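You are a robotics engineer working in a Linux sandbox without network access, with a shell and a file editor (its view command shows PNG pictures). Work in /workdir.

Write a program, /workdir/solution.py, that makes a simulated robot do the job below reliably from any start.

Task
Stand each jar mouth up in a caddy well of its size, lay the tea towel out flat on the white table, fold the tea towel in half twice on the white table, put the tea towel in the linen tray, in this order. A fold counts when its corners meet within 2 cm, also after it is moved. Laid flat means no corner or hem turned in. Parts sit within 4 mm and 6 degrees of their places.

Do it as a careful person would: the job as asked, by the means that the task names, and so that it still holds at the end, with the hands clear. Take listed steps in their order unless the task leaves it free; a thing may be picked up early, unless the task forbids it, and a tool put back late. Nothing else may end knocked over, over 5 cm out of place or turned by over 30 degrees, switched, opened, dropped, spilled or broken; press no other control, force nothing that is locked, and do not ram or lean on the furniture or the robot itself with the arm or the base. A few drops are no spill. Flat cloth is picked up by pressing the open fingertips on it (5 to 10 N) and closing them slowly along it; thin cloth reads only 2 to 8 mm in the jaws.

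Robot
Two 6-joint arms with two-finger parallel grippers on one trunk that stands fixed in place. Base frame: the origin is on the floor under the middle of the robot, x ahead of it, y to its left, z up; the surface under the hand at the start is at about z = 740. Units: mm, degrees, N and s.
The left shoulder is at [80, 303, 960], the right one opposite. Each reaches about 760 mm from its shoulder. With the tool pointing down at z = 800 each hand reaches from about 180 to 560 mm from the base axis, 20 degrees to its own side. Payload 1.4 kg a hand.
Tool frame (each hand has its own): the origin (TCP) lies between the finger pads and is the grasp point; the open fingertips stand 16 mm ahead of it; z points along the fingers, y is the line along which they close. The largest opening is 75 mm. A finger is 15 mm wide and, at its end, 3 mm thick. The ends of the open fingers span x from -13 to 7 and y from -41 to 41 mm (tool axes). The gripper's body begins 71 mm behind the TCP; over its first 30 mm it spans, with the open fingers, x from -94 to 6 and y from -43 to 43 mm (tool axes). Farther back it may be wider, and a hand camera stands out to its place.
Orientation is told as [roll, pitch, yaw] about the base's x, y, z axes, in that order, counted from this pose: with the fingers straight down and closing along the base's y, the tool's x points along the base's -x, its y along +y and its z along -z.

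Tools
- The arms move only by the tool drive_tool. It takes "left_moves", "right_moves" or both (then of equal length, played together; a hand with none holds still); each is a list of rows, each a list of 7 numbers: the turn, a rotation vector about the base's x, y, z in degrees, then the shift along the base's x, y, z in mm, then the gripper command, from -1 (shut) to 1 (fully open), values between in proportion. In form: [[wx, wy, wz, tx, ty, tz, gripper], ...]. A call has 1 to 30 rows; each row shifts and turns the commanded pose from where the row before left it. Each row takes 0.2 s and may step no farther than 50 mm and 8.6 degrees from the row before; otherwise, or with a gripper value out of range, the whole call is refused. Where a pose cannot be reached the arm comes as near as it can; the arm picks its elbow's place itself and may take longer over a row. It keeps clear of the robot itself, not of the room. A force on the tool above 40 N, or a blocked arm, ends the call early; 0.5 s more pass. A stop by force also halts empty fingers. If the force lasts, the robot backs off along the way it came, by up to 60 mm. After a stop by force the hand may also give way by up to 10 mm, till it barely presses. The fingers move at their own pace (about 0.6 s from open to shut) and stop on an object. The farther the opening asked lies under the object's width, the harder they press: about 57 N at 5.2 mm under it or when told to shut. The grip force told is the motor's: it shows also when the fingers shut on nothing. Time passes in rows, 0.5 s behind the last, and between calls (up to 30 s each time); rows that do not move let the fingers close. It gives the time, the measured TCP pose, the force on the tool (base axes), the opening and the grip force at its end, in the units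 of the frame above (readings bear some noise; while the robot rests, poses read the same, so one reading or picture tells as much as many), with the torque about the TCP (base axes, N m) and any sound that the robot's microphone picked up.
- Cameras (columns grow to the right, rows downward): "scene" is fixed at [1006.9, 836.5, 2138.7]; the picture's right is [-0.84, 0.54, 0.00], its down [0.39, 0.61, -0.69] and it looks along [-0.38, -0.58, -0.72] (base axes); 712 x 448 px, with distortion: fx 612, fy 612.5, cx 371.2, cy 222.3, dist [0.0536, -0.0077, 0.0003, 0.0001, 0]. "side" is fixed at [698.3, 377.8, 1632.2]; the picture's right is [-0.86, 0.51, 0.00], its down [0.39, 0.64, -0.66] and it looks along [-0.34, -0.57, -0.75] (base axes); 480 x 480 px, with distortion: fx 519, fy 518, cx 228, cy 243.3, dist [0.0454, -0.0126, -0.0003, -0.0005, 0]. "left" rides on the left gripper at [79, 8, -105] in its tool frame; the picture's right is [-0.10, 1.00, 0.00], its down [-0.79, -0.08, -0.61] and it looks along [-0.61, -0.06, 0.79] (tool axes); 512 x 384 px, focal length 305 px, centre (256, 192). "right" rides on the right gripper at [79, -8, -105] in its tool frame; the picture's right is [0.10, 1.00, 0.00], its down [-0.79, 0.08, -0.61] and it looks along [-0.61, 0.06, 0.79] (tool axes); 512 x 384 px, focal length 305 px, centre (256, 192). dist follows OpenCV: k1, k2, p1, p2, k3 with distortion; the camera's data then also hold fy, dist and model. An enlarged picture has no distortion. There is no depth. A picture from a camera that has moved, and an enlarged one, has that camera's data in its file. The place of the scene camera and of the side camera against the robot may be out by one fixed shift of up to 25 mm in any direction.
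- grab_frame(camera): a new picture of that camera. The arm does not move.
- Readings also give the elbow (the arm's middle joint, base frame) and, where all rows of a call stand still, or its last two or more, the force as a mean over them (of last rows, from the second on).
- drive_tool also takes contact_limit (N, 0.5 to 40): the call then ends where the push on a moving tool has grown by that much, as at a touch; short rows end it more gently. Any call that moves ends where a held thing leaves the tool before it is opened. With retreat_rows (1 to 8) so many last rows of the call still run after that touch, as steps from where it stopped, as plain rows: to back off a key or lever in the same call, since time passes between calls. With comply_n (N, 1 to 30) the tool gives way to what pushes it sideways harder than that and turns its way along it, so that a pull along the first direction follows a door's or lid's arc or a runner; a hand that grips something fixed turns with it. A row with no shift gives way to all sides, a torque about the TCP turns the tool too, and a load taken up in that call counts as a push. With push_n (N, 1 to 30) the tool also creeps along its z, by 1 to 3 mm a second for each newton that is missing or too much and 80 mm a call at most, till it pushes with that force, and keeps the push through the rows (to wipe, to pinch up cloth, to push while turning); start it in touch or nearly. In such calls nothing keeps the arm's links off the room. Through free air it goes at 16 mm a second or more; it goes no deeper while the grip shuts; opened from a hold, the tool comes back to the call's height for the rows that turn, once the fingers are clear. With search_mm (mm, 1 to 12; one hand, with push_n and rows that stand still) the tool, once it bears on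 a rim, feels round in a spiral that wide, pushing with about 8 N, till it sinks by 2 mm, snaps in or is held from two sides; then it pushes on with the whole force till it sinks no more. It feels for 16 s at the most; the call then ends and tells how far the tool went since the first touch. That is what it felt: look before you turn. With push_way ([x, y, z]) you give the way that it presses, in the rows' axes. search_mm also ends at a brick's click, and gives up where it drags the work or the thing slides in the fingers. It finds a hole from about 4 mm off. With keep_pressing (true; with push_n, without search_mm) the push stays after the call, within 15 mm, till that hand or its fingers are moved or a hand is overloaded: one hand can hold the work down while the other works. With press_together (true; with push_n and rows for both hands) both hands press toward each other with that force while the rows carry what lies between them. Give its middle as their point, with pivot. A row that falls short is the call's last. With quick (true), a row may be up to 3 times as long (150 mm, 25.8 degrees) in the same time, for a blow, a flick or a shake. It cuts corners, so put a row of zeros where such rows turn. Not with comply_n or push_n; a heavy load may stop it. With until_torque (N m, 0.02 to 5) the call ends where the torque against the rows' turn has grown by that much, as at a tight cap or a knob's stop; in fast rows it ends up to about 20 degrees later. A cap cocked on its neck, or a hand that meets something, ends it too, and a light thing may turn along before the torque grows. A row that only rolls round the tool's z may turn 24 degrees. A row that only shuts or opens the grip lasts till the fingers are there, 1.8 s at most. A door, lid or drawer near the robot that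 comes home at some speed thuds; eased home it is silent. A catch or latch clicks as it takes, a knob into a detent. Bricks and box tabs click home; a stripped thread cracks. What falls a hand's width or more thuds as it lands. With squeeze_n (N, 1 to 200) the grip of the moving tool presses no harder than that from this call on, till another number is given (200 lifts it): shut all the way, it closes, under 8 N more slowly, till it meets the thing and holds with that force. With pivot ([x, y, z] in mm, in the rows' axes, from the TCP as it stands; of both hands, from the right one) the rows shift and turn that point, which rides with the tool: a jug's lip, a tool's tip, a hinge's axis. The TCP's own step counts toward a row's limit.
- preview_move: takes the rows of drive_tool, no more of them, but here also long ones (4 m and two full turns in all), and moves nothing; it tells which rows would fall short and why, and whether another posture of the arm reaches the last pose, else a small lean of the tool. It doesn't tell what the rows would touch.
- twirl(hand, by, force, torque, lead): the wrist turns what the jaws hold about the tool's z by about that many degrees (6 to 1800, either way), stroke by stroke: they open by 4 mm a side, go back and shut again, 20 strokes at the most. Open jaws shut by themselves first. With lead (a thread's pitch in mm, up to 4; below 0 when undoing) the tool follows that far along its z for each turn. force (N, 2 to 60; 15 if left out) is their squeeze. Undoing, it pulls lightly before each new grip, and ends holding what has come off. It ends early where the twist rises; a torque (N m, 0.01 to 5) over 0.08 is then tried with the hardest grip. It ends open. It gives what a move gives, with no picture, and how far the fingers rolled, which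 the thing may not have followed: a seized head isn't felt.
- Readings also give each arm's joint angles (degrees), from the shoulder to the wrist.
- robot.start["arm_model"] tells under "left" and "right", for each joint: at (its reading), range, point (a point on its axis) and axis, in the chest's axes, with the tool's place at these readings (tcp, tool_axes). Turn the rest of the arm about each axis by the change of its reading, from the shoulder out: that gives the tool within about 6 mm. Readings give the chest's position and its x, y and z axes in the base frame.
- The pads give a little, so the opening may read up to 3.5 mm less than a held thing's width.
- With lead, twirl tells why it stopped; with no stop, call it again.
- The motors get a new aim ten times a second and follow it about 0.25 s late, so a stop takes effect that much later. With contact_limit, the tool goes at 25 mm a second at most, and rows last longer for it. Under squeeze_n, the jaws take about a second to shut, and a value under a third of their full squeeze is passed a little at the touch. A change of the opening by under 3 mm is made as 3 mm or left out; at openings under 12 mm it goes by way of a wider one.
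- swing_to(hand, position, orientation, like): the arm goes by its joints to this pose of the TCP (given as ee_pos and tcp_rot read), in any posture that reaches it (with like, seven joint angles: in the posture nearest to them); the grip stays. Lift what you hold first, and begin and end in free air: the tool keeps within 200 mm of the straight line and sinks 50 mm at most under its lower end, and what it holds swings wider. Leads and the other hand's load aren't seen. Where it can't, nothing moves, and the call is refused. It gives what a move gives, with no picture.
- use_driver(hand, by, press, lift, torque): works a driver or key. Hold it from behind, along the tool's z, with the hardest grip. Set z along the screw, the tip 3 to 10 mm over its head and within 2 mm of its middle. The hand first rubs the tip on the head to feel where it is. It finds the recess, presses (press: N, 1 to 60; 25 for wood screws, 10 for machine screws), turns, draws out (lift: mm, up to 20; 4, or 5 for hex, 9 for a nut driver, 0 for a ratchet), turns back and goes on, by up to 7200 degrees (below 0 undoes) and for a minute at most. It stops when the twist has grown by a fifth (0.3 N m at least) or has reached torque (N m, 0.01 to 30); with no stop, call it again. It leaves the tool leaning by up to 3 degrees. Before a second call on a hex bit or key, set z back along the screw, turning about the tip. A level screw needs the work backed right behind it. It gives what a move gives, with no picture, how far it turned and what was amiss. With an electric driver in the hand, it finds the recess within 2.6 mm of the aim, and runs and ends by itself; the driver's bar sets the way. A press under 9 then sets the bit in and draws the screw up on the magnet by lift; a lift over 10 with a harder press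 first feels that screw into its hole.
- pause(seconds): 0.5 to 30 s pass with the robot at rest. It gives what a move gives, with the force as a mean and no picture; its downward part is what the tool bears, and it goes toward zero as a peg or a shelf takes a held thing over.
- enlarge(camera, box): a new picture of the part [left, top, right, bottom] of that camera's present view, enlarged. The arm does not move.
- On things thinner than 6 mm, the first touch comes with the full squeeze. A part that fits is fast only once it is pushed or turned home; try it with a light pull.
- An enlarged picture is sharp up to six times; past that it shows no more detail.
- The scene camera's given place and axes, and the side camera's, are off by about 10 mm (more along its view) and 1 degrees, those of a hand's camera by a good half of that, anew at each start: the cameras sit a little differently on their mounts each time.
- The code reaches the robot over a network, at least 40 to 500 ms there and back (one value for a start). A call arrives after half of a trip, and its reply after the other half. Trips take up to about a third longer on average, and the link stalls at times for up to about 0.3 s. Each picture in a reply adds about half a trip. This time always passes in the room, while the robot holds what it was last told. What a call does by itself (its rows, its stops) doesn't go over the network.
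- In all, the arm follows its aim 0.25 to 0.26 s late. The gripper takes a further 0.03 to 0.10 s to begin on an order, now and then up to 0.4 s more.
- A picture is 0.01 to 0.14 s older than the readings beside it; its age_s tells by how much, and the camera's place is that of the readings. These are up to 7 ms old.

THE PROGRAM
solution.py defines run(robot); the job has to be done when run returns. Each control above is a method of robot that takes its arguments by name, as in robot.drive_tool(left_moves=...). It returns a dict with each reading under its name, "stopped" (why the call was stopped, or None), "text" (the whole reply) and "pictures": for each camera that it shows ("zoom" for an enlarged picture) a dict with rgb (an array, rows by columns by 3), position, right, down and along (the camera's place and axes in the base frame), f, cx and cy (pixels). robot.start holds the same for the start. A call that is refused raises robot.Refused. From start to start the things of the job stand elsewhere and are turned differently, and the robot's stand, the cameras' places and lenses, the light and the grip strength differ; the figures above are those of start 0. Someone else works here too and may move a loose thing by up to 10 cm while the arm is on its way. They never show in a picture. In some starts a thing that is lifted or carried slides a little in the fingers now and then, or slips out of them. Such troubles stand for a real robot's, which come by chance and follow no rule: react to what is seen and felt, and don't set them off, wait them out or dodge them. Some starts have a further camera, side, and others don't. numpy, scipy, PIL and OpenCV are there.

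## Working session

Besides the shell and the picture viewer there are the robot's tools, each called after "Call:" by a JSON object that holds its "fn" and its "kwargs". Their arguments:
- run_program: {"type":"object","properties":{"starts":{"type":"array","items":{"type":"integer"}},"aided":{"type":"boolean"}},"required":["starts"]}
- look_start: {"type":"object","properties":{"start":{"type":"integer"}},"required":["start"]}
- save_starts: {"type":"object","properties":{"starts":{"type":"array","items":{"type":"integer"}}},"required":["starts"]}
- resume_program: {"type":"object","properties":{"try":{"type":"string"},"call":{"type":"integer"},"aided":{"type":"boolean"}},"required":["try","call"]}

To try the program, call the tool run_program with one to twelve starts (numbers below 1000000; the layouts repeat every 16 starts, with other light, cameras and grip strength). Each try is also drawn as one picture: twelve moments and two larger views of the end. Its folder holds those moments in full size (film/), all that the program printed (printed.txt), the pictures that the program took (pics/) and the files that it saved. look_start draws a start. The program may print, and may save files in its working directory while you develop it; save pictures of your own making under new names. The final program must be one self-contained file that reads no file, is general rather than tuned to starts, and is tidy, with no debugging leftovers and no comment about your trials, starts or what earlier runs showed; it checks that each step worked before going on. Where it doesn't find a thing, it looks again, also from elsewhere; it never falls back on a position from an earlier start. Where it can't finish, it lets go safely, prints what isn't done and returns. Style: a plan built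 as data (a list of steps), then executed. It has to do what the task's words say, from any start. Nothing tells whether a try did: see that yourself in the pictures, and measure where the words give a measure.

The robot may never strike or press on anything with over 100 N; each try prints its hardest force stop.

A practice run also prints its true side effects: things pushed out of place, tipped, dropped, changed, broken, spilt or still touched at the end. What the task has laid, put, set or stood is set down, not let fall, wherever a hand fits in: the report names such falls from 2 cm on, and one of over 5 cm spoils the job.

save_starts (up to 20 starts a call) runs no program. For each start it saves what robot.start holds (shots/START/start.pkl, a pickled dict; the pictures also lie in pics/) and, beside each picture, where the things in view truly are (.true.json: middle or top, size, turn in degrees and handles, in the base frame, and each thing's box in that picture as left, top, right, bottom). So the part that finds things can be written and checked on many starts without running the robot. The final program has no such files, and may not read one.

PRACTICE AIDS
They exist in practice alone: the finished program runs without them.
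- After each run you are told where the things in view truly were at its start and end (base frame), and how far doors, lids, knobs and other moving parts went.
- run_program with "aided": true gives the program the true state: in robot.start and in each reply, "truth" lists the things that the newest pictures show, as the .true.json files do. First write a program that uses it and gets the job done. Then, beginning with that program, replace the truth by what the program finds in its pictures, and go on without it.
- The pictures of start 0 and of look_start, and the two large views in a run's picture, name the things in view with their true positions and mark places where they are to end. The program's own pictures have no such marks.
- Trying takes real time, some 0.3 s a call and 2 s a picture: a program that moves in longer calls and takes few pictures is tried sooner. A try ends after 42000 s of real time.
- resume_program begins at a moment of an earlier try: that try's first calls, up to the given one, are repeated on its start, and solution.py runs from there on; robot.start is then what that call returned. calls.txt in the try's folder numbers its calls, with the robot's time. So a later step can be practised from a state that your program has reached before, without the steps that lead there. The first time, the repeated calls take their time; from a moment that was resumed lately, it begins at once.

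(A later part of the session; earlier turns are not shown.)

```bash
cd /workdir; cat src/45_room.py src/50_station.py; cat dev/tw.py | head -60
```

```text
# ---------------------------------------------------------------------------------------- the room

SAFE_RADIUS, SAFE_HEIGHT = 490.0, TABLE_Z + 105


class Room:
    """What is known to stand around the robot."""

    def __init__(self):
        self.table = self.tray = self.caddy = self.jars = None
        self.towel = np.zeros((0, 2))

    @property
    def free_wells(self):
        return [well for well in range(len(WELL_PLACES)) if all(jar.well != well for jar in self.jars)]

    def move_caddy(self, place):
        self.caddy.place[:] = place
        for jar in self.jars:
            if jar.well is not None:
                jar.foot = well_foot(self.caddy, jar.well)

    def from_towel(self, points):
        """Level distance from points to the towel, as it was last seen."""
        return KDTree(self.towel).query(points[..., :2])[0]

    def open_table(self, points):
        """How far the bare table reaches round points on it."""
        return np.min([self.free_space(points), self.tray.outside(points), -self.table.outside(points)], axis=0)

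    def before_wall(self, points):
        """How far points lie short of the wall, which runs along the table's far edge."""
        away = self.table.axes[:, 1] * np.sign(self.table.axes[:, 1] @ self.table.middle)
        return TABLE_HALF[1] - (points - self.table.middle) @ away

    def free_space(self, points, ignore=()):
        """Distance from points to the nearest thing, the table's top aside."""
        height = points[..., 2]
        beside = abs(points[..., :2] - TRUNK_MIDDLE) - TRUNK_HALF
        gaps = [outside_prism(outside_prism(beside[..., 0], beside[..., 1]),
                              np.maximum(height - TRUNK_TOP, TRUNK_BOTTOM - height)),
                norm(points[..., :2] - MAST_PLACE) - MAST_RADIUS - 30]
        if self.table:
            gaps.append(self.before_wall(points))
        if self.caddy and self.caddy not in ignore:
            gaps.append(outside_prism(self.caddy.outside(points), height - CADDY_TOP))
        if self.tray:
            gaps.append(outside_prism(abs(self.tray.outside(points) + 2) - 2, height - TRAY_TOP))
        if self.jars is None:
            gaps.append(height - SAFE_HEIGHT)
        for jar in self.jars or ():
            if jar not in ignore:
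                gaps.append(jar.distance(points))
        return np.min(gaps, axis=0)

    def clearance(self, arm, joints, opening=FULL_OPENING, ignore=(), lift=0.0):
        """Distance from an arm to the nearest thing.

        The fingertips may touch the table, and count as higher by `lift` against all else.
        """
        centres, radii = arm.balls(joints, opening)
        over_table = centres[..., 2] - TABLE_Z + np.where(radii < 6, 25, 0)
        gaps = np.minimum(self.free_space(centres + np.outer(radii < 9, lift * UP), ignore), over_table)
        if not self.table:
            gaps = np.minimum(gaps, SAFE_RADIUS - norm((centres - arm.base)[..., :2]))
        return np.minimum((gaps - radii).min(axis=-1), arm.own_gap(centres, radii))


def gap_between(arm, joints, other, other_joints, openings=(FULL_OPENING, FULL_OPENING)):
    """Distance between the two arms, as they are or, if that is less, as the robot reads them."""
    return np.minimum(*(ball_gap(*arm.balls(joints - share * arm.offset, openings[0]),
                                 *other.balls(other_joints - share * other.offset, openings[1])) for share in (0, 1)))


def ball_gap(mine, my_radii, theirs, their_radii):
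    squares = ((mine ** 2).sum(-1)[..., :, None] + (theirs ** 2).sum(-1)[..., None, :]
               - 2 * mine @ np.swapaxes(theirs, -1, -2))
    return (np.sqrt(np.maximum(squares, 0)) - my_radii[:, None] - their_radii).min(axis=(-1, -2))


# -------------------------------------------------------------------------- getting about, looking

FOLDED = np.array([0, -35, 115, 75, 0, 0]) * DEG


class Station:
    """The robot at its table: safe travel, pictures and the calibration."""

    def __init__(self, robot):
        self.rig, self.random = Rig(robot), np.random.default_rng(0)
        self.arms = self.rig.arms
        hands = {arm.name: arm for arm in self.arms}
        self.cameras = {name: Camera(name, picture, hands.get(name))
                        for name, picture in robot.start["pictures"].items()}
        self.forget()

    def forget(self):
        """Drops all that has been learnt of the room and the cameras."""
        self.room = Room()
        self.fixed = [camera for camera in self.cameras.values() if not camera.arm]
        self.calibration = Calibration(self.arms, self.cameras.values())

    def clearance(self, arm, joints, opening=FULL_OPENING, ignore=()):
        """Distance from an arm to the room and to the other arm as it stands."""
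        other = self.rig.other(arm)
        return np.minimum(self.room.clearance(arm, joints, opening, ignore),
                          gap_between(arm, joints, other, other.joints, (opening, other.width)) - 5)

    def route(self, arm, goal, ignore=()):
        """A joint path to the goal that keeps clear, by way of raised postures if need be."""
        start, opening = arm.joints, max(arm.opening, arm.width)
        ends = self.clearance(arm, np.array([start, goal]), opening, ignore)

        def detours(q):
            position, tool = arm.forward(q)
            poses = [position + 50 * UP, position + 110 * UP, position - 70 * tool[:, 2] + 40 * UP]
            postures = [q] + [arm.inverse(p, tool) for p in poses]
            postures += [q + np.array([swivel * arm.side, -lift, 0, 0, 0, 0]) * DEG
                         for swivel, lift in ((0, 15), (0, 30), (10, 3), (25, 0), (25, 20), (-25, 10))]
            postures += [np.append(q[0] + swivel * arm.side * DEG, FOLDED[1:]) for swivel in (0, 35)]
            return [p for p in postures if p is q or arm.slack(p) > 0]

        def length(vias):
            return abs(np.diff([start, *vias, goal], axis=0)).max(axis=1).sum()

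        narrow = None
        for vias in sorted(itertools.product(detours(start), detours(goal)), key=length):
            legs = zip((start, *vias), (*vias, goal))
            path = np.vstack([np.linspace(a, b, int(abs(b - a).max() / (2.5 * DEG)) + 2) for a, b in legs])
            way = np.concatenate([[0], np.cumsum(norm(np.diff(arm.forward(path)[0], axis=0)))])
            needed = np.minimum(22, np.minimum(ends[0] + 0.1 * way, ends[1] + 0.1 * (way[-1] - way)) - 3)
            gaps = self.clearance(arm, path, opening, ignore)
            if (gaps > needed).all():
                return path
            if narrow is None and (gaps > np.minimum(needed - 3, 10)).all():
                narrow = path
        if narrow is None:
            raise Trouble(f"the {arm.name} arm has no clear way")
        return narrow

    def travel(self, arm, goal, ignore=(), speed=1.0, rest=1):
        if abs(goal - arm.joints).max() > 1.5 * DEG:
            self.rig.follow({arm: self.route(arm, goal, ignore)}, speed, rest=rest)

    def visit(self, arm, postures):
        """Travels to the first of some postures to which there is a clear way; returns its number."""
        for number, posture in enumerate(postures[:6]):
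            try:
                path = self.route(arm, posture)
            except Trouble:
                continue
            if abs(posture - arm.joints).max() > 1.5 * DEG:
                self.rig.follow({arm: path}, rest=2)
            return number
        raise Trouble(f"the {arm.name} arm has no clear way")

    def park(self, *arms, showing=np.zeros((0, 3))):
        """Folds arms away, each where it hides least of some points from the fixed cameras."""
        waiting = list(arms or self.arms)
        for number, arm in enumerate(waiting):
            postures = FOLDED + np.outer([55, 90, 125, 20], [arm.side * DEG, 0, 0, 0, 0, 0])
            centres, radii = arm.balls(postures, arm.width)
            cost = 0.03 * abs(postures - arm.joints).max(axis=1) + [0, 0.03, 0.06, 0.06]
            for camera in self.fixed if len(showing) else ():
                eye = camera.pose()[0]
                beside = norm(np.cross(centres[:, :, None] - eye, unit(showing - eye)))
                cost += (beside < radii[:, None] + 15).any(axis=1).mean(axis=1)
            try:
                self.visit(arm, postures[np.argsort(cost + 9 * (self.clearance(arm, postures) < 25))])
            except Trouble:
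                if number:
                    raise
                waiting += [self.rig.other(arm), arm]

    def let_go(self, *arms):
        """Opens hands and lifts those that are low off whatever is under them."""
        for arm in arms or self.arms:
            if arm.opening < FULL_OPENING:
                self.rig.set_jaws({arm: min(max(arm.width + 18, 45), FULL_OPENING)})
            position, tool = arm.pose
            path = arm.inverse(np.linspace(position, at_height(position, SAFE_HEIGHT + 45), 12), tool)
            path = path[np.minimum.accumulate(arm.slack(path)) > min(arm.slack(arm.joints), 0) - 2 * DEG]
            if position[2] < SAFE_HEIGHT + 35:
                self.rig.follow({arm: path}, speed=0.4)
            arm.opening = FULL_OPENING

    def look(self, camera, around=None):
        """A new view; with points `around`, enlarged to what holds them, or None if they are out of sight."""
        if around is not None:
            pixels = camera.pixels(around, camera.pose())
            low, high = (np.clip(edge, 0, camera.size).astype(int) for edge in (pixels.min(0), pixels.max(0)))
            if (high - low).min() < 12:
                return None
            if (camera.size / (high - low)).min() > 1.3:
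                reply = self.rig.call("enlarge", camera=camera.name, box=[*low.tolist(), *high.tolist()])
                return View(camera, reply["pictures"]["zoom"], self.arms)
        return View(camera, self.rig.call("grab_frame", camera=camera.name)["pictures"][camera.name], self.arms)

    def watch(self, around):
        """Views of some points from the fixed cameras."""
        return [view for view in (self.look(camera, around) for camera in self.fixed) if view]

    def viewpoints(self, arm, points, weights=1.0, margin=15):
        """Clear postures that show much of some points, and how steeply they show each (0: not at all)."""
        camera = self.cameras[arm.name]
        joints = self.random.uniform([-1.1, -0.9, 0.7, 0, -0.6, -1.75], [1.1, 1.2, 2.6, 1.45, 0.6, 1.75], (12000, 6))
        joints[:, 0] += bearing(points.mean(axis=0) - arm.base)
        joints = joints[arm.slack(joints) > 0]
        eyes, axes = arm.camera(joints)
        seen = camera.clear_of_fingers(points, (eyes, axes), margin)
        best = np.argsort(-(seen * weights).sum(axis=1), kind="stable")[:500]
        best = best[self.clearance(arm, joints[best]) > 28]
        sight = unit(eyes[best, None] - points)
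        steepness = seen[best] * sight[..., 2]
        for z in (TRUNK_BOTTOM, TRUNK_TOP):
            crossing = points + sight * (z - points[:, 2:]) / np.maximum(sight[..., 2:], 1e-3)
            steepness *= (abs(crossing[..., :2] - TRUNK_MIDDLE) > TRUNK_HALF).any(axis=-1) | (eyes[best, 2:] < z)
        return joints[best], steepness

    def overlook(self, arms, points, enlarged=False):
        """Views, one for each arm listed, that together show as much of some points as can be."""
        views, times_seen = [], np.zeros(len(points))
        for arm in arms:
            weights = 1 / (1 + 3 * times_seen) ** 2
            joints, steepness = self.viewpoints(arm, points, weights)
            if not steepness.any():
                continue
            gain = np.sqrt(steepness) @ weights * (1 - 0.03 * abs(joints - arm.joints).max(axis=1))
            order = np.argsort(-gain)
            times_seen += steepness[order[self.visit(arm, joints[order])]]
            views.append(self.look(self.cameras[arm.name], surroundings(points, 30) if enlarged else None))
        return [view for view in views if view]


def surroundings(points, margin, rise=0.0):
    """The corners of boxes around points, for choosing what to enlarge."""
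    steps = np.array(list(itertools.product((-margin, margin), (-margin, margin), (0, rise))))
    return (np.reshape(points, (-1, 1, 3)) + steps).reshape(-1, 3)


def towel_truth(st,robot):
    t=robot.known['tea towel']; f=truth_map(st,robot)
    return np.array([f(c) for c in t['own_corners']])
def draw_towel(st,tw,name,true=None,haul=None):
    g=Grid(tw.middle,280,1.25); im=np.dstack([g.merge(tw.views,CLOTH_Z,lambda c:c[...,k]) for k in (2,1,0)])
    im=np.ascontiguousarray(np.clip(im*1.1,0,255).astype(np.uint8)); P=lambda p:tuple(g.to_cells(p).round().astype(int).tolist())
    for p in tw.outline: cv2.circle(im,P(p),0,(0,255,255),1)
    for a,b,al in [(h.start,h.end,h.alignment) for h in tw.hems()]:
        cv2.line(im,P(a),P(b),(0,200,0) if al>.4 else (0,0,255),1); cv2.putText(im,'%.0f %.2f'%(norm(b-a),al),P((a+b)/2-left_of(unit(b-a))*25-[40,0,0]),0,.45,(0,0,0),1)
    if true is not None:
        for k,c in enumerate(true): cv2.circle(im,P(c),3,(255,0,255),-1); cv2.putText(im,'%d:%.0f'%(k,c[2]-740),P(c),0,.45,(255,0,255),1)
    if haul:
        for p in haul.pulls: u=p.arm.pose[1][:,1]*haul.kind.opening/2; s=p.track[0]+haul.kind.lead*heading(p.outward[0]); cv2.line(im,P(s-u),P(s+u),(0,100,255),3); cv2.line(im,P(p.track[0]),P(p.track[-1]),(0,100,255),1)
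    cv2.imwrite(name,im)
def show_haul(h):
    return 'c%.1f gap%.0f '%(h.cost,min(h.mutual_gap,999))+' '.join('%s %s>%s'%(p.arm.name[0],p.track[0,:2].astype(int),p.track[-1,:2].astype(int)) for p in h.pulls)
def trace_see(robot,st):
    def seen(tw,*a,**k):
        c=towel_truth(st,robot); tw.tag='t%03d'%robot.n; draw_towel(st,tw,tw.tag+'.png',c); q=tw.corners; st.last_towel=tw
        return tw.tag,'area %.2f seen %.2f'%(tw.area/TOWEL_AREA,tw.share_seen),'sides',norm(np.roll(q,-1,0)-q).round(),'true',norm(np.roll(c,-1,0)-c).round(),(c[:,2]-740).round(),'err',norm(q[:,None,:2]-c[:,:2]).min(0).round(),robot.known['tea towel'].get('lies_open')
    trace('see_towel',seen)
def restore(robot,path):
    import types
    m=types.ModuleType('sol'); sys.modules['sol']=m; m.__dict__.update({k:v for k,v in globals().items() if isinstance(v,type)})
    st,known=pickle.load(open(path,'rb')); st.rig.robot=robot; robot.known={**known,**robot.known}; return st
def film_hauls(robot,st,name='hauls.png'):
    """hand pictures after pinch, carry, release of each haul; also saves the state"""
    rows=[]
    def shots(h): return [cv2.resize(st.look(st.cameras[a.name]).rgb[0:280,86:426,::-1],(262,216)) if a in h.paths else np.zeros((216,262,3),np.uint8) for a in st.arms]
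    def out():
        cv2.imwrite(name,np.vstack([np.hstack(r+[0*r[0]]*(6-len(r))) for r in rows]))
    def pinched(r,h):
        rows.append(shots(h)); out(); draw_towel(st,st.last_towel,st.last_towel.tag+'h.png',towel_truth(st,robot),h); return show_haul(h),[(p.arm.width,p.arm.grip_force,(p.arm.tip-p.track[0]).round()) for p in h.pulls]
    def carried(r,h):
        rows[-1]+=shots(h); out(); return [(p.arm.width,(p.arm.tip-p.track[-1]).round()) for p in h.pulls],towel_truth(st,robot).round().astype(int).tolist()
    def released(r,h):
        rows[-1]+=shots(h); out(); return towel_truth(st,robot).round().astype(int).tolist(),robot.known['tea towel'].get('lies_open')
    trace('pinch',pinched,Haul); trace('carry',carried,Haul); trace('release',released,Haul)
    trace('follow',lambda r,rig,paths,*a,**k:[(a.name[0],(a.tip-a.tip_at(p[-1])).round(1),float(a.force[2])) for a,p in paths.items()] if k.get('press') else ...,Rig)
    trace('send',lambda r,rig,aims,op=None:... if op is None else [(a.name[0],a.width,a.grip_force) for a in aims],Rig)
    trace('advance',lambda r,h,a,b,*s,**k:(round(h.span(b)),round(norm(st.arms[0].tip-st.arms[1].tip)),[x.width for x in st.arms]) if len(h.paths)>1 and a==b else ...,Haul)
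def slow_film(robot,st,h,name,cam='scene'):
    """runs a haul point by point with a picture from a fixed camera at each"""
    pts=np.vstack([p.track for p in h.pulls]+[st.last_towel.outline]); ims=[]
    def shot():
        v=st.look(st.cameras[cam],surroundings(pts,25)); a=list(h.paths)[0]; w=st.look(st.cameras[a.name])
        im=np.zeros((640,400,3),np.uint8); k=min(400/v.rgb.shape[1],340/v.rgb.shape[0]); x=cv2.resize(v.rgb,None,fx=k,fy=k,interpolation=cv2.INTER_AREA); im[:x.shape[0],:x.shape[1]]=x[:340,:400]; im[340:]=cv2.resize(w.rgb,(400,300))
        ims.append(im[...,::-1]); r=ims+[0*im]*(-len(ims)%4); cv2.imwrite(name,np.vstack([np.hstack(r[i:i+4]) for i in range(0,len(r),4)])); say('   ',a.tip.round(),towel_truth(st,robot).round().astype(int).tolist())
    h.approach(); h.pinch(); n=len(h.pulls[0].track); last=SUBSTEPS+1
    for k in ([2,3,4,5,6,7] if n==7 else [2,3,5,8,9,11]):
        h.advance(last+1,k*SUBSTEPS); last=k*SUBSTEPS; shot()
    h.rig.set_jaws(dict.fromkeys(h.paths,h.kind.opening)); shot(); h.release(); shot()
```

```bash
cd /workdir; cat > /tmp/e.py <<'F'
import sys; sys.path.insert(0,'/workdir/dev'); from ed import *
sub('72_towel_haul.py',
('''They draw the cloth over the table by `drag` and let go at the height `drop`.
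''','''They draw the cloth over the table by `drag` and let go at the height `drop`, the inner
    finger lower by the angle `tilt`.
'''),
('''    cant: float = 0.0
''','''    cant: float = 0.0
    tilt: float = 0.0
'''),
('''            posture = (kind.strictness * twist ** 2 + cant ** 2 + 0.3 * lean ** 2) * (3 if at_rest else 0.3)
''','''            askew = cant + np.cos(flip) * kind.tilt * np.clip((index - TOP) / (len(tips) - 3 - TOP), 0, 1) if kind.tilt else cant
            posture = (kind.strictness * twist ** 2 + (4 if kind.tilt else 1) * askew ** 2 + 0.3 * lean ** 2) * (3 if at_rest else 0.3)
'''))
F
python3 /tmp/e.py; python3 build.py x_r.py; cat > dev/t47.py <<'F'
import sys,pickle,numpy as np; sys.path.insert(0,'/workdir/dev'); import sol; from sol import *
np.set_printoptions(precision=1,suppress=True,linewidth=200)
exec(open('/workdir/dev/kit4.py').read())
st,known=pickle.load(open('/workdir/runs/026_start1/t325.pk','rb'))
for x0,y0,ang in [(455,5,0),(440,5,0),(470,5,0),(455,5,20),(455,-60,0),(455,60,0)]:
  for way in (-1,1):
    q=at_height(np.array([x0,y0])+np.array([[-157,95],[-157,-95],[157,-95],[157,95]])@turn_about(2,ang*DEG)[:2,:2].T,740.)
    k=replace(DOUBLE_HEM_PINCH,tilt=50*DEG,drop=12)
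    o=sorted(hem_overs(st,q,np.array([-.62,.78,0]),np.array([0,1.,0]),k,48,8,(50,0),end=np.array([way,0,0])),key=lambda o:o[0])[0]
    h=Turnover(st,*o[1:]); print(x0,y0,ang,way,round(o[0],1),round(h.cost,1),end=' ')
    for a,p in h.paths.items():
        if p is not None:
            for i in (SUBSTEPS,-2*SUBSTEPS-1):
                T=a.forward(p[i])[1]; print(a.name[0],'cant',round(np.arcsin(T[2,1])/DEG),'z',(T[:,2]*100).round(),end=' | ')
    print()
F
python3 dev/t47.py
```

```text
3233 lines
455 5 0 -1 5.0 22.6 r cant 4 z [ 19.  47. -86.] | r cant -25 z [ 42.  17. -89.] | l cant -4 z [ 11. -64. -76.] | l cant 26 z [ 37. -50. -78.] | 
455 5 0 1 4.7 24.9 r cant -4 z [  8.  17. -98.] | r cant 10 z [ -2.  52. -85.] | l cant 5 z [  6. -64. -76.] | l cant -11 z [  3. -66. -75.] | 
440 5 0 -1 4.7 22.5 r cant 5 z [ 19.  47. -86.] | r cant -25 z [ 42.  17. -89.] | l cant -4 z [ 11. -64. -76.] | l cant 26 z [ 37. -50. -78.] | 
440 5 0 1 4.5 19.4 r cant -4 z [  8.  17. -98.] | r cant 10 z [-14.  64. -75.] | l cant 5 z [  6. -64. -76.] | l cant -10 z [-14. -64. -75.] | 
470 5 0 -1 5.4 29.8 r cant 4 z [ 27.  59. -76.] | r cant -40 z [ 64.  17. -75.] | l cant -4 z [ 27. -59. -76.] | l cant 25 z [ 37. -50. -78.] | 
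470 5 0 1 5.1 26.1 r cant -4 z [  8.  17. -98.] | r cant 10 z [  3.  66. -75.] | l cant 5 z [  6. -64. -76.] | l cant -11 z [  3. -66. -75.] | 
455 5 20 -1 9.0 51.4 r cant 4 z [ 37.  53. -76.] | r cant -40 z [ 54.  38. -75.] | l cant -4 z [  5. -35. -94.] | l cant 25 z [ 52. -34. -78.] | 
455 5 20 1 8.5 23.3 r cant -4 z [  1.  19. -98.] | r cant -4 z [  0.  65. -76.] | l cant 5 z [ 23. -45. -86.] | l cant -25 z [ -9. -72. -69.] | 
455 -60 0 -1 5.6 24.2 r cant -4 z [  2.  35. -94.] | r cant 25 z [ 42.  17. -89.] | l cant -5 z [ 27. -59. -76.] | l cant 26 z [ 37. -50. -78.] | 
455 -60 0 1 5.3 23.8 r cant -4 z [  8.  17. -98.] | r cant 10 z [ -2.  52. -85.] | l cant 5 z [  6. -64. -76.] | l cant -10 z [  3. -66. -75.] | 
455 60 0 -1 5.5 22.8 r cant 4 z [ 27.  59. -76.] | r cant -25 z [ 42.  17. -89.] | l cant -4 z [ 11. -64. -76.] | l cant 26 z [ 37. -50. -78.] | 
455 60 0 1 5.3 23.8 r cant -4 z [  8.  17. -98.] | r cant 11 z [  3.  66. -75.] | l cant 4 z [  6. -64. -76.] | l cant -10 z [ -2. -52. -85.] | 
```

```bash
cd /workdir; cat >> dev/kit4.py <<'F'
def variant():
    n=int(open('/tmp/variant').read()); open('/tmp/variant','w').write(str(n+1)); say('VARIANT',n); return n
def inward_of(pull):
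    y=pull.arm.pose[1][:,1]; return -y*np.sign(y@heading(pull.outward[0]))
def tilt_release(h,opening=40):
    rig=h.rig; shift={p.arm:-inward_of(p)*(opening-p.arm.width)/2 for p in h.pulls}
    aims={a:a.aim+np.outer([.4,.8,1,1],a.shift_tip(a.joints,s)-a.joints) for a,s in shift.items()}
    with suppress(Slip): rig.send(aims,np.array([.4,.8,1,1])*opening)
    say('opened',hands(h.station),state(h.station)[0]); film(h.station,None,[p.arm.name+'!' for p in h.pulls],'open')
    rig.follow({a:a.shift_tip(p[-2*SUBSTEPS:],shift[a]) for a,p in h.paths.items()},speed=.3)
def light_gather(force):
    old=Haul.gather
    def gather(h,arms):
        h.rig.set_jaws({a:a.opening for a in arms},squeeze_n=force) if 0 else None
        send=Rig.send
        Rig.send=lambda rig,aims,openings=None,**o:send(rig,aims,openings,**({'squeeze_n':force} if openings is not None and openings[-1]==0 else {}))
        old(h,arms); Rig.send=send
    Haul.gather=gather
F
cat > dev/x_r.py <<'F'
def experiment(robot):
    st=take_over(robot,'/workdir/runs/026_start1/t325.pk'); watch_work(st,False); w=TowelWork(st); lenient(); true_sight(st); rig=st.rig; n=variant()
    w.pale,w.creases=np.array([-.62,.78,0]),[np.array([0,1.,0])]; st.room.towel=table_points(st.room.table)[:,:2]
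    tw=w.towel; q=true_box(st,tw); k=replace(DOUBLE_HEM_PINCH,tilt=50*DEG,drop=14)
    if n==1: light_gather(12)
    h=best_of(Turnover,st,hem_overs(st,q,w.pale,w.creases[0],k,48,10,(35,15),insets=(20,24),end=np.array([-1,0,0])))
    way=unit(at_height(h.pulls[0].sweep,0.)); around=surroundings(np.array([p.track[k] for p in h.pulls for k in (4,-1)]),80); cams=[p.arm.name+'!' for p in h.pulls]
    loc(st,way,'before'); h.approach(tw); h.pinch(); film(st,around,cams,'shut')
    h.carry(); say(hands(st)); film(st,around,cams,'laid'); tilt_release(h); say(hands(st)); c=loc(st,way,'free'); film(st,around,cams,'free')
    st.park(); film(st,surroundings(c.mean(0),45),['scene','side'],'end')
F
python3 build.py x_r.py; echo 0 > /tmp/variant; timeout 300 python3 dev/fake.py 1 runs/026_start1/t325.pk 2>&1 | tail -3; tail -5 /tmp/fake_start1/out.txt | cut -c1-200; echo 0 > /tmp/variant
```

```text
3248 lines
[79 563s r3 c4] opened [('l', array([651.2, -78.7, 208.7]), 13.4, 66, array([ 0.,  0., -0.]), [0.0, -0.02, 0.0], 40.0, 0.1), ('r', array([ 276.1, -296. ,   20.1]), 11.9, 22, array([-0., -0., -0.]), [0
[86 619s r3 c4] [('l', array([641.5, -86. , 292.7]), 19.3, 65, array([ 0.,  0., -0.]), [0.0, -0.02, 0.0], 40.0, 0.1), ('r', array([ 382.8, -167.5,  284.7]), 19.1, 1, array([-0., -0., -0.]), [0.01, 0.0
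[86 619s r3 c4] free ([[498, -9, 5], [476, -156, 15], [518, -58, 59], [550, 125, 1]], [149, 194, 144, 116, 76, 291], [(40.0, 0), (40.0, 0)]) 0.24 799.0
[86 619s r3 c4]     local [[12, -16, -15], [40, 130, -5], [-7, 33, 39], [-45, -148, -19]]
[93 635s r3 c4] END maxrss 293
```

Call:
{"fn": "resume_program", "kwargs": {"try": "053_start1", "call": 377, "aided": true}}

```text
start 1: the program ran to its end; ended at 873 s after 46 calls; force stops 0; side effects: none; picture: runs/060_start1/film.png
truly, at the start (base frame, mm): jar caddy middle [563.0, 397.0, 757.0], turned -108.0 degrees; small washed jar middle [315.0, 358.0, 773.0], turned 122.0 degrees; small washed jar middle [332.0, 94.0, 773.0], turned -70.0 degrees; large washed jar middle [498.0, 188.0, 787.0], turned 0.0 degrees; large washed jar middle [415.0, 139.0, 787.0], turned -31.0 degrees; tea towel middle [500.0, -30.0, 761.0], its own corners [[495.0, -18.0, 745.0], [471.0, -165.0, 755.0], [515.0, -67.0, 799.0], [549.0, 115.0, 741.0]], 24% lying open; white table top [542.0, -35.0, 740.0], turned 90.0 degrees; tray top [442.0, -355.0, 744.0], turned -90.0 degrees; linen tray middle [442.0, -355.0, 752.0], turned -90.0 degrees
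truly, at the end (base frame, mm): jar caddy middle [559.0, 400.0, 757.0], turned -108.0 degrees; small washed jar middle [512.0, 415.0, 783.0], turned 52.0 degrees; small washed jar middle [453.0, 433.0, 783.0], turned -5.0 degrees; large washed jar middle [581.0, 392.0, 797.0], turned 5.0 degrees; large washed jar middle [655.0, 369.0, 797.0], turned -1.0 degrees; tea towel middle [372.0, -11.0, 746.0], its own corners [[300.0, -101.0, 741.0], [298.0, -110.0, 741.0], [301.0, -109.0, 744.0], [339.0, -76.0, 756.0]], 27% lying open; white table top [542.0, -35.0, 740.0], turned 90.0 degrees; tray top [442.0, -355.0, 744.0], turned -90.0 degrees; linen tray middle [442.0, -355.0, 752.0], turned -90.0 degrees
```

```bash
cd /workdir; dev/r.sh
```

```text
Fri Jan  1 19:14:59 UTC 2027
runs/060_start1/
[2 794s] VARIANT 0
[8 801s] see_towel t008 area 0.50 seen 1.00 rag 10 sides [190 311 194 315] err [ 7 1 2 10]
[8 801s] c12.2 gap35 r [559 -63]>[354 -76] l [541 83]>[332 83]
[8 801s] before [[299 -92 1] [298 -100 1] [607 -80 5] [611 -72 1]] [8 10 312 309 308 314] [13.7 0 13.7 0] 0.5 756.0
[8 801s] local [[155 -4 -1] [156 4 -1] [-153 4 3] [-158 -4 -1]]
[14 817s] sight right 0.89 [ -5.3 -11.4] true [-2. 0]
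[15 817s] sight left 0.93 [-3.9 13.8] true [-2. 0]
[25 837s] pinch [[-15 15 9] [-21 -3 4]] [[306 -93 1] [305 -102 1] [577 -49 35] [577 -42 14]] [9 22 277 280 277 279] [3.1 60 2.0 60]
[31 849s] sight right 0.96 [ 2.1 -1.9] true [ 6.6 -1.9]
[34 855s] carry [[1 3 1] [ 5 -8 6]] [[306 -93 1] [305 -102 1] [350 -69 35] [361 -73 16]] [9 22 60 66 61 65] [3.1 60 2.0 60]
[34 855s] [l [346 48.1 20.2] 25.6 -28 [-1 0 2] [-0.03 0.0 0.01] 3.1 60.3 r [358.5 -74.8 14.9] 25.2 -9 [0 2 3] [0.06 0.07 0.02] 2.0 60.4]
[37 857s] opened [l [355.9 57.7 19. ] 24.6 -26 [-2 1 1] [-0.02 -0.03 0.07] 40.2 0.1 r [367.2 -91.8 15.3] 24.3 -7 [-3 -2 0] [0.04 -0.01 -0.03] 39.4 0.2] [[305 -94 1] [302 -103 1] [333 -75 44] [358 -69 26]]
[40 862s] [l [323.9 56.9 106.5] 24.7 -35 [ 3 -1 -1] [-0.06 -0.02 0.02] 40.2 0.1 r [338.5 -81.5 105.4] 24.6 -9 [ 0 -1 -2] [0.03 -0.01 0.04] 39.4 0.0]
[40 862s] free [[304 -94 1] [302 -103 1] [305 -102 4] [342 -69 16]] [9 52 49 4 9 55] [40.2 0 39.4 0] 0.27 776.0
[40 862s] local [[10 1 -4] [12 10 -4] [9 10 -2] [-31 -21 10]]
[46 873s] END maxrss 284
```

View /workdir/view/a.png

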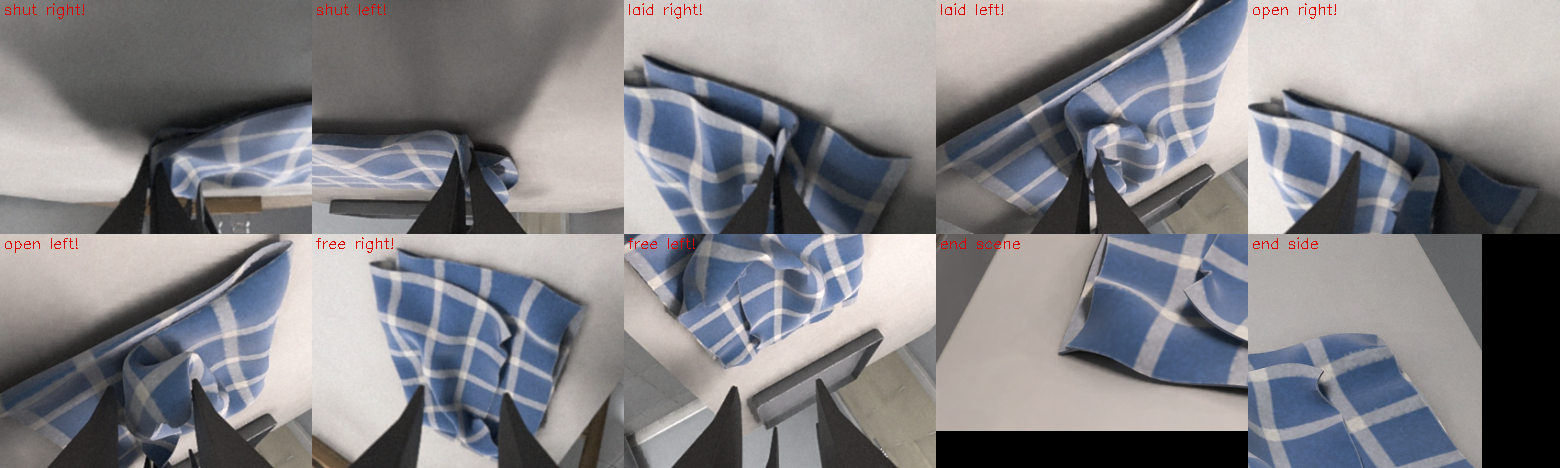

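```bash
cd /workdir
cat >> dev/kit4.py <<'F'
def stop_gather(h,arms,lift=4,loose=18):
    rig,kind,aims,st=h.rig,h.kind,{},h.station
    say('pressed',hands(st))
    for pull in h.pulls:
        arm=pull.arm; line=-at_height(inward_of(pull),0.)
        aims[arm]=arm.aim+np.outer(np.linspace(0.3,1,5),arm.shift_tip(arm.joints,-kind.lead*(1-loose/kind.opening)*line)-arm.joints)
    for first in (0,4,4):
        with suppress(Slip):
            rig.send({arm:aims[arm][first:] for arm in arms},np.linspace(kind.opening,loose,5)[first:]); break
    tell(st,'arch',hands(st))
    goals={arm:arm.shift_tip(arm.joints,lift*UP) for arm in arms}
    with suppress(Slip): rig.follow({a:[q] for a,q in goals.items()},rest=2); rig.settle(goals,within=2,tries=2)
    tell(st,'eased',hands(st))
    for k in range(3):
        with suppress(Slip):
            rig.set_jaws(dict.fromkeys(arms,0.)); break
    tell(st,'shut',hands(st))
    with suppress(Slip): rig.follow({arm:[arm.shift_tip(arm.joints,6*UP)] for arm in arms},rest=2)
def rear_release(h,opening=50):
    rig=h.rig; shift={p.arm:at_height(inward_of(p),0.)*(opening-p.arm.width)/2 for p in h.pulls}
    aims={a:a.aim+np.outer([.35,.6,.85,1,1],a.shift_tip(a.joints,s)-a.joints) for a,s in shift.items()}
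    with suppress(Slip): rig.send(aims,np.array([.1,.4,.7,.9,1])*opening)
    say('opened',hands(h.station),state(h.station)[0]); film(h.station,None,[p.arm.name+'!' for p in h.pulls],'open')
    rig.follow({a:a.shift_tip(p[-2*SUBSTEPS:],shift[a]) for a,p in h.paths.items()},speed=.3)
F
cat > dev/x_r.py <<'F'
def experiment(robot):
    st=take_over(robot,'/workdir/runs/026_start1/t325.pk'); watch_work(st,False); w=TowelWork(st); lenient(); true_sight(st); rig=st.rig; n=variant()
    w.pale,w.creases=np.array([-.62,.78,0]),[np.array([0,1.,0])]; st.room.towel=table_points(st.room.table)[:,:2]
    s,cant,force=[(38,3.5,7),(46,3.2,7)][n]
    tw=w.towel; q=true_box(st,tw); k=replace(DOUBLE_HEM_PINCH,opening=s+10,lead=-s/2,cant=cant*DEG,force=force,drop=12,bulk=1); Haul.gather=stop_gather
    h=best_of(Turnover,st,hem_overs(st,q,w.pale,w.creases[0],k,s,19,(30,6),insets=(22,20),end=np.array([1,0,0])))
    way=unit(at_height(h.pulls[0].sweep,0.)); around=surroundings(np.array([p.track[k] for p in h.pulls for k in (4,-1)]),80); cams=[p.arm.name+'!' for p in h.pulls]
    h.approach(tw); h.pinch(); film(st,around,cams,'shut')
    h.carry(); say(hands(st)); film(st,around,cams,'laid'); rear_release(h); c=loc(st,way,'free'); film(st,around,cams,'free')
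    st.park(); film(st,surroundings(c.mean(0),45),['scene'],'end');  film(st,surroundings(c.mean(0)+[-80,90,0],125),['scene'],'end')
F
python3 build.py x_r.py; echo 0 > /tmp/variant;  timeout 300 python3 dev/fake.py 1 runs/026_start1/t325.pk 2>&1 | tail -3; tail -3 /tmp/fake_start1/out.txt | cut -c1-200; echo 0 > /tmp/variant
cat > dev/r2.sh <<'F'
#!/bin/bash
cd /workdir; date; L=$(ls -d runs/*/ | tail -${1:-2}); for d in $L; do echo $d; cat $d/out.txt | dev/c.sh | grep -v "see_towel\|END\|^\[[0-9]* [0-9]*s\] pinch" | cut -d' ' -f3- | cut -c1-250; done
python3 - $L <<'G'
import sys,cv2,numpy as np
ims=[cv2.imread(d+'film1.png') for d in sys.argv[1:]]; cv2.imwrite('/workdir/view/a.png',np.vstack([i for i in ims if i is not None]))
G
F
chmod +x dev/r2.sh
```

```text
3272 lines
[104 833s r4 c5] free ([[498, -9, 5], [476, -156, 15], [518, -58, 59], [550, 125, 1]], [149, 194, 144, 116, 76, 291], [(50.0, 0), (50.0, 0)]) 0.24 799.0
[104 833s r4 c5]     local [[-12, 16, -15], [-40, -130, -5], [7, -33, 39], [45, 148, -19]]
[112 850s r4 c5] END maxrss 293
```

Call:
{"fn": "resume_program", "kwargs": {"try": "053_start1", "call": 377, "aided": true}}

```text
start 1: the program ran to its end; ended at 871 s after 47 calls; force stops 1, the hardest at 43 N; side effects: none; picture: runs/061_start1/film.png
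truly, at the start (base frame, mm): jar caddy middle [563.0, 397.0, 757.0], turned -108.0 degrees; small washed jar middle [315.0, 358.0, 773.0], turned 122.0 degrees; small washed jar middle [332.0, 94.0, 773.0], turned -70.0 degrees; large washed jar middle [498.0, 188.0, 787.0], turned 0.0 degrees; large washed jar middle [415.0, 139.0, 787.0], turned -31.0 degrees; tea towel middle [500.0, -30.0, 761.0], its own corners [[495.0, -18.0, 745.0], [471.0, -165.0, 755.0], [515.0, -67.0, 799.0], [549.0, 115.0, 741.0]], 24% lying open; white table top [542.0, -35.0, 740.0], turned 90.0 degrees; tray top [442.0, -355.0, 744.0], turned -90.0 degrees; linen tray middle [442.0, -355.0, 752.0], turned -90.0 degrees
truly, at the end (base frame, mm): jar caddy middle [559.0, 400.0, 757.0], turned -108.0 degrees; small washed jar middle [512.0, 415.0, 783.0], turned 52.0 degrees; small washed jar middle [453.0, 433.0, 783.0], turned -5.0 degrees; large washed jar middle [581.0, 392.0, 797.0], turned 5.0 degrees; large washed jar middle [655.0, 369.0, 797.0], turned -1.0 degrees; tea towel middle [481.0, -2.0, 746.0], its own corners [[530.0, -89.0, 749.0], [551.0, -100.0, 760.0], [551.0, -101.0, 742.0], [571.0, -82.0, 744.0]], 26% lying open; white table top [542.0, -35.0, 740.0], turned 90.0 degrees; tray top [442.0, -355.0, 744.0], turned -90.0 degrees; linen tray middle [442.0, -355.0, 752.0], turned -90.0 degrees
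```

Call:
{"fn": "resume_program", "kwargs": {"try": "053_start1", "call": 377, "aided": true}}

```text
start 1: the program ran to its end; ended at 875 s after 47 calls; force stops 1, the hardest at 40 N; side effects: none; picture: runs/062_start1/film.png
truly, at the start (base frame, mm): jar caddy middle [563.0, 397.0, 757.0], turned -108.0 degrees; small washed jar middle [315.0, 358.0, 773.0], turned 122.0 degrees; small washed jar middle [332.0, 94.0, 773.0], turned -70.0 degrees; large washed jar middle [498.0, 188.0, 787.0], turned 0.0 degrees; large washed jar middle [415.0, 139.0, 787.0], turned -31.0 degrees; tea towel middle [500.0, -30.0, 761.0], its own corners [[495.0, -18.0, 745.0], [471.0, -165.0, 755.0], [515.0, -67.0, 799.0], [549.0, 115.0, 741.0]], 24% lying open; white table top [542.0, -35.0, 740.0], turned 90.0 degrees; tray top [442.0, -355.0, 744.0], turned -90.0 degrees; linen tray middle [442.0, -355.0, 752.0], turned -90.0 degrees
truly, at the end (base frame, mm): jar caddy middle [559.0, 400.0, 757.0], turned -108.0 degrees; small washed jar middle [512.0, 415.0, 783.0], turned 52.0 degrees; small washed jar middle [453.0, 433.0, 783.0], turned -5.0 degrees; large washed jar middle [581.0, 392.0, 797.0], turned 5.0 degrees; large washed jar middle [655.0, 369.0, 797.0], turned -1.0 degrees; tea towel middle [477.0, -5.0, 745.0], its own corners [[535.0, -93.0, 757.0], [552.0, -96.0, 759.0], [561.0, -100.0, 745.0], [566.0, -92.0, 741.0]], 27% lying open; white table top [542.0, -35.0, 740.0], turned 90.0 degrees; tray top [442.0, -355.0, 744.0], turned -90.0 degrees; linen tray middle [442.0, -355.0, 752.0], turned -90.0 degrees
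```

```bash
cd /workdir; dev/r2.sh 2
```

```text
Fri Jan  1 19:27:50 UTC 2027
runs/061_start1/
VARIANT 0
c2.2 gap43 r [291 -78]>[507 -65] l [270 69]>[491 98]
sight right 0.96 [-7.1 1.5] true [-0.5 0. ]
sight left 0.85 [-6.9 -1.5] true [-0.5 0. ]
pressed [l [290.1 70 3. ] 2.9 -40 [-2 8 25] [0.09 0.57 -0.26] 47.6 0.1 r [309.2 -76.2 1.3] 3.2 -10 [ 1 -1 14] [-0.1 0.29 -0.01] 47.6 0.1]
send stopped in row 5 left hand: the force on the tool passed its limit at 43 N the readings are from after the stop; the commanded pose is now the measured one
arch [l [289.8 63.5 5.2] 4.3 -42 [-0 0 1] [0.03 0.0 0.02] 17.9 0.2 r [313.6 -73.8 2.4] 5.2 -10 [ 1 -1 1] [0.0 0.04 0.0] 16.4 1.1] [[310 -92 11] [309 -95 13] [592 -76 5] [595 -68 1]] [4 10 287 284 282 288] [17.9 0 16.4 1] 0.47 764.0
eased [l [288 63.8 8.7] 4.0 -42 [-1 0 -2] [0.02 0.03 -0.02] 17.9 0.2 r [314.6 -73.3 6.5] 5.3 -10 [-0 -0 -2] [-0.03 0.02 0.0] 16.4 0.0] [[313 -89 15] [310 -94 17] [592 -76 5] [595 -68 1]] [6 10 284 283 279 287] [17.9 0 16.4 0] 0.47 768.0
shut [l [290.8 62.5 10.9] 4.6 -42 [ 0 -0 -1] [0.04 0.02 -0.01] 2.7 60.0 r [319.9 -69.1 12. ] 6.5 -11 [-1 -0 0] [-0.02 -0.03 -0.04] 3.5 54.3] [[322 -84 22] [322 -89 18] [569 -92 2] [588 -72 5]] [6 28 267 248 248 267] [2.7 60 3.5 54] 0.44 775.0
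sight right 0.75 [-14.4 -10. ] true [-14.9 -8.9]
carry [[2 3 3] [ 4 -5 6]] [[497 -83 28] [497 -88 24] [553 -91 4] [571 -71 5]] [6 27 78 60 62 78] [2.7 60 3.5 54]
[l [483.6 71.9 18.1] 4.5 -31 [-2 2 2] [-0.04 -0.02 -0.03] 2.7 60.0 r [495.1 -69.7 15.4] 3.9 -10 [-3 1 3] [0.02 -0.08 0.03] 3.5 53.8]
opened [l [497.6 74.2 10.5] 2.9 -30 [-4 1 1] [-0.05 -0.02 0.04] 50.3 0.1 r [507.5 -80.3 2.8] 1.6 -9 [-5 -2 2] [0.02 0.05 -0.08] 49.9 0.1] [[497 -84 13] [494 -93 13] [554 -92 3] [574 -72 5]]
free [[534 -79 9] [555 -90 20] [555 -91 2] [575 -72 4]] [26 28 42 18 25 31] [50.3 0 49.9 0] 0.26 784.0
local [[-21 5 0] [0 -7 11] [0 -8 -7] [21 10 -5]]
runs/062_start1/
VARIANT 1
c5.5 gap46 r [291 -78]>[491 -66] l [272 68]>[472 96]
sight right 0.96 [-7.1 1.5] true [-0.5 0. ]
sight left 0.81 [-5.9 -1.4] true [-0.5 0. ]
pressed [l [292.4 72 2.9] 1.8 -40 [-0 9 27] [0.06 0.69 -0.33] 55.4 0.0 r [312.8 -75.7 1.2] 2.6 -10 [ 1 0 15] [-0.13 0.31 -0.04] 56.2 0.1]
send stopped in row 4 left hand: the force on the tool passed its limit at 40 N the readings are from after the stop; the commanded pose is now the measured one
arch [l [289.5 67.4 4.4] 2.7 -41 [-0 1 1] [0.03 -0.02 0.01] 26.9 0.0 r [314.9 -75.9 2. ] 4.4 -11 [-1 -0 4] [0.03 -0.09 -0.03] 27.3 0.0] [[296 -92 7] [303 -98 14] [591 -78 5] [594 -70 1]] [12 10 300 289 295 293] [26.9 0 27.3 0] 0.48 764.0
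eased [l [289.7 67.7 8.4] 2.7 -42 [ 1 0 -3] [-0.04 -0.08 -0.02] 17.2 0.4 r [314.2 -76.9 5.5] 4.2 -10 [-1 1 -2] [-0.06 -0.02 -0.01] 17.6 0.1] [[305 -95 16] [309 -99 19] [590 -77 5] [593 -69 1]] [6 10 290 282 286 287] [17.2 0 17.6 0] 0.48 766.0
shut [l [288.4 66.7 9.3] 2.7 -42 [1 0 0] [-0.01 -0.07 -0.03] 4.3 60.0 r [317.4 -74.1 8.4] 4.6 -11 [-1 0 -1] [-0.05 -0.02 -0.03] 5.9 6.9] [[319 -97 10] [311 -95 18] [583 -74 5] [586 -67 1]] [11 9 270 273 265 278] [4.3 60 5.9 7] 0.46 772.0
sight right 0.96 [ 2.7 -9.8] true [ 5.1 -8.2]
carry [[1 1 3] [ 3 -2 4]] [[501 -92 19] [493 -90 27] [565 -91 4] [569 -83 1]] [11 9 71 76 66 81] [4.3 60 4.3 60]
[l [483.3 80.4 16.4] 3.7 -40 [-3 0 2] [0.01 0.06 0.01] 4.3 60.0 r [499.2 -71.5 14.8] 3.5 -10 [-1 2 5] [0.03 0.05 0.06] 4.3 59.7]
opened [l [511.3 82.4 14.7] 5.0 -40 [-2 -1 1] [0.0 0.02 0.0] 49.9 0.0 r [519.8 -73.8 4.5] 3.4 -10 [-5 -2 2] [0.01 0.03 -0.03] 50.3 0.5] [[537 -82 22] [547 -85 27] [565 -90 5] [570 -83 1]]
free [[539 -83 17] [556 -86 19] [565 -90 5] [570 -82 1]] [17 10 35 17 29 23] [49.9 0 50.3 0] 0.27 771.0
local [[-18 3 6] [-2 -1 8] [7 -5 -6] [13 3 -10]]
```

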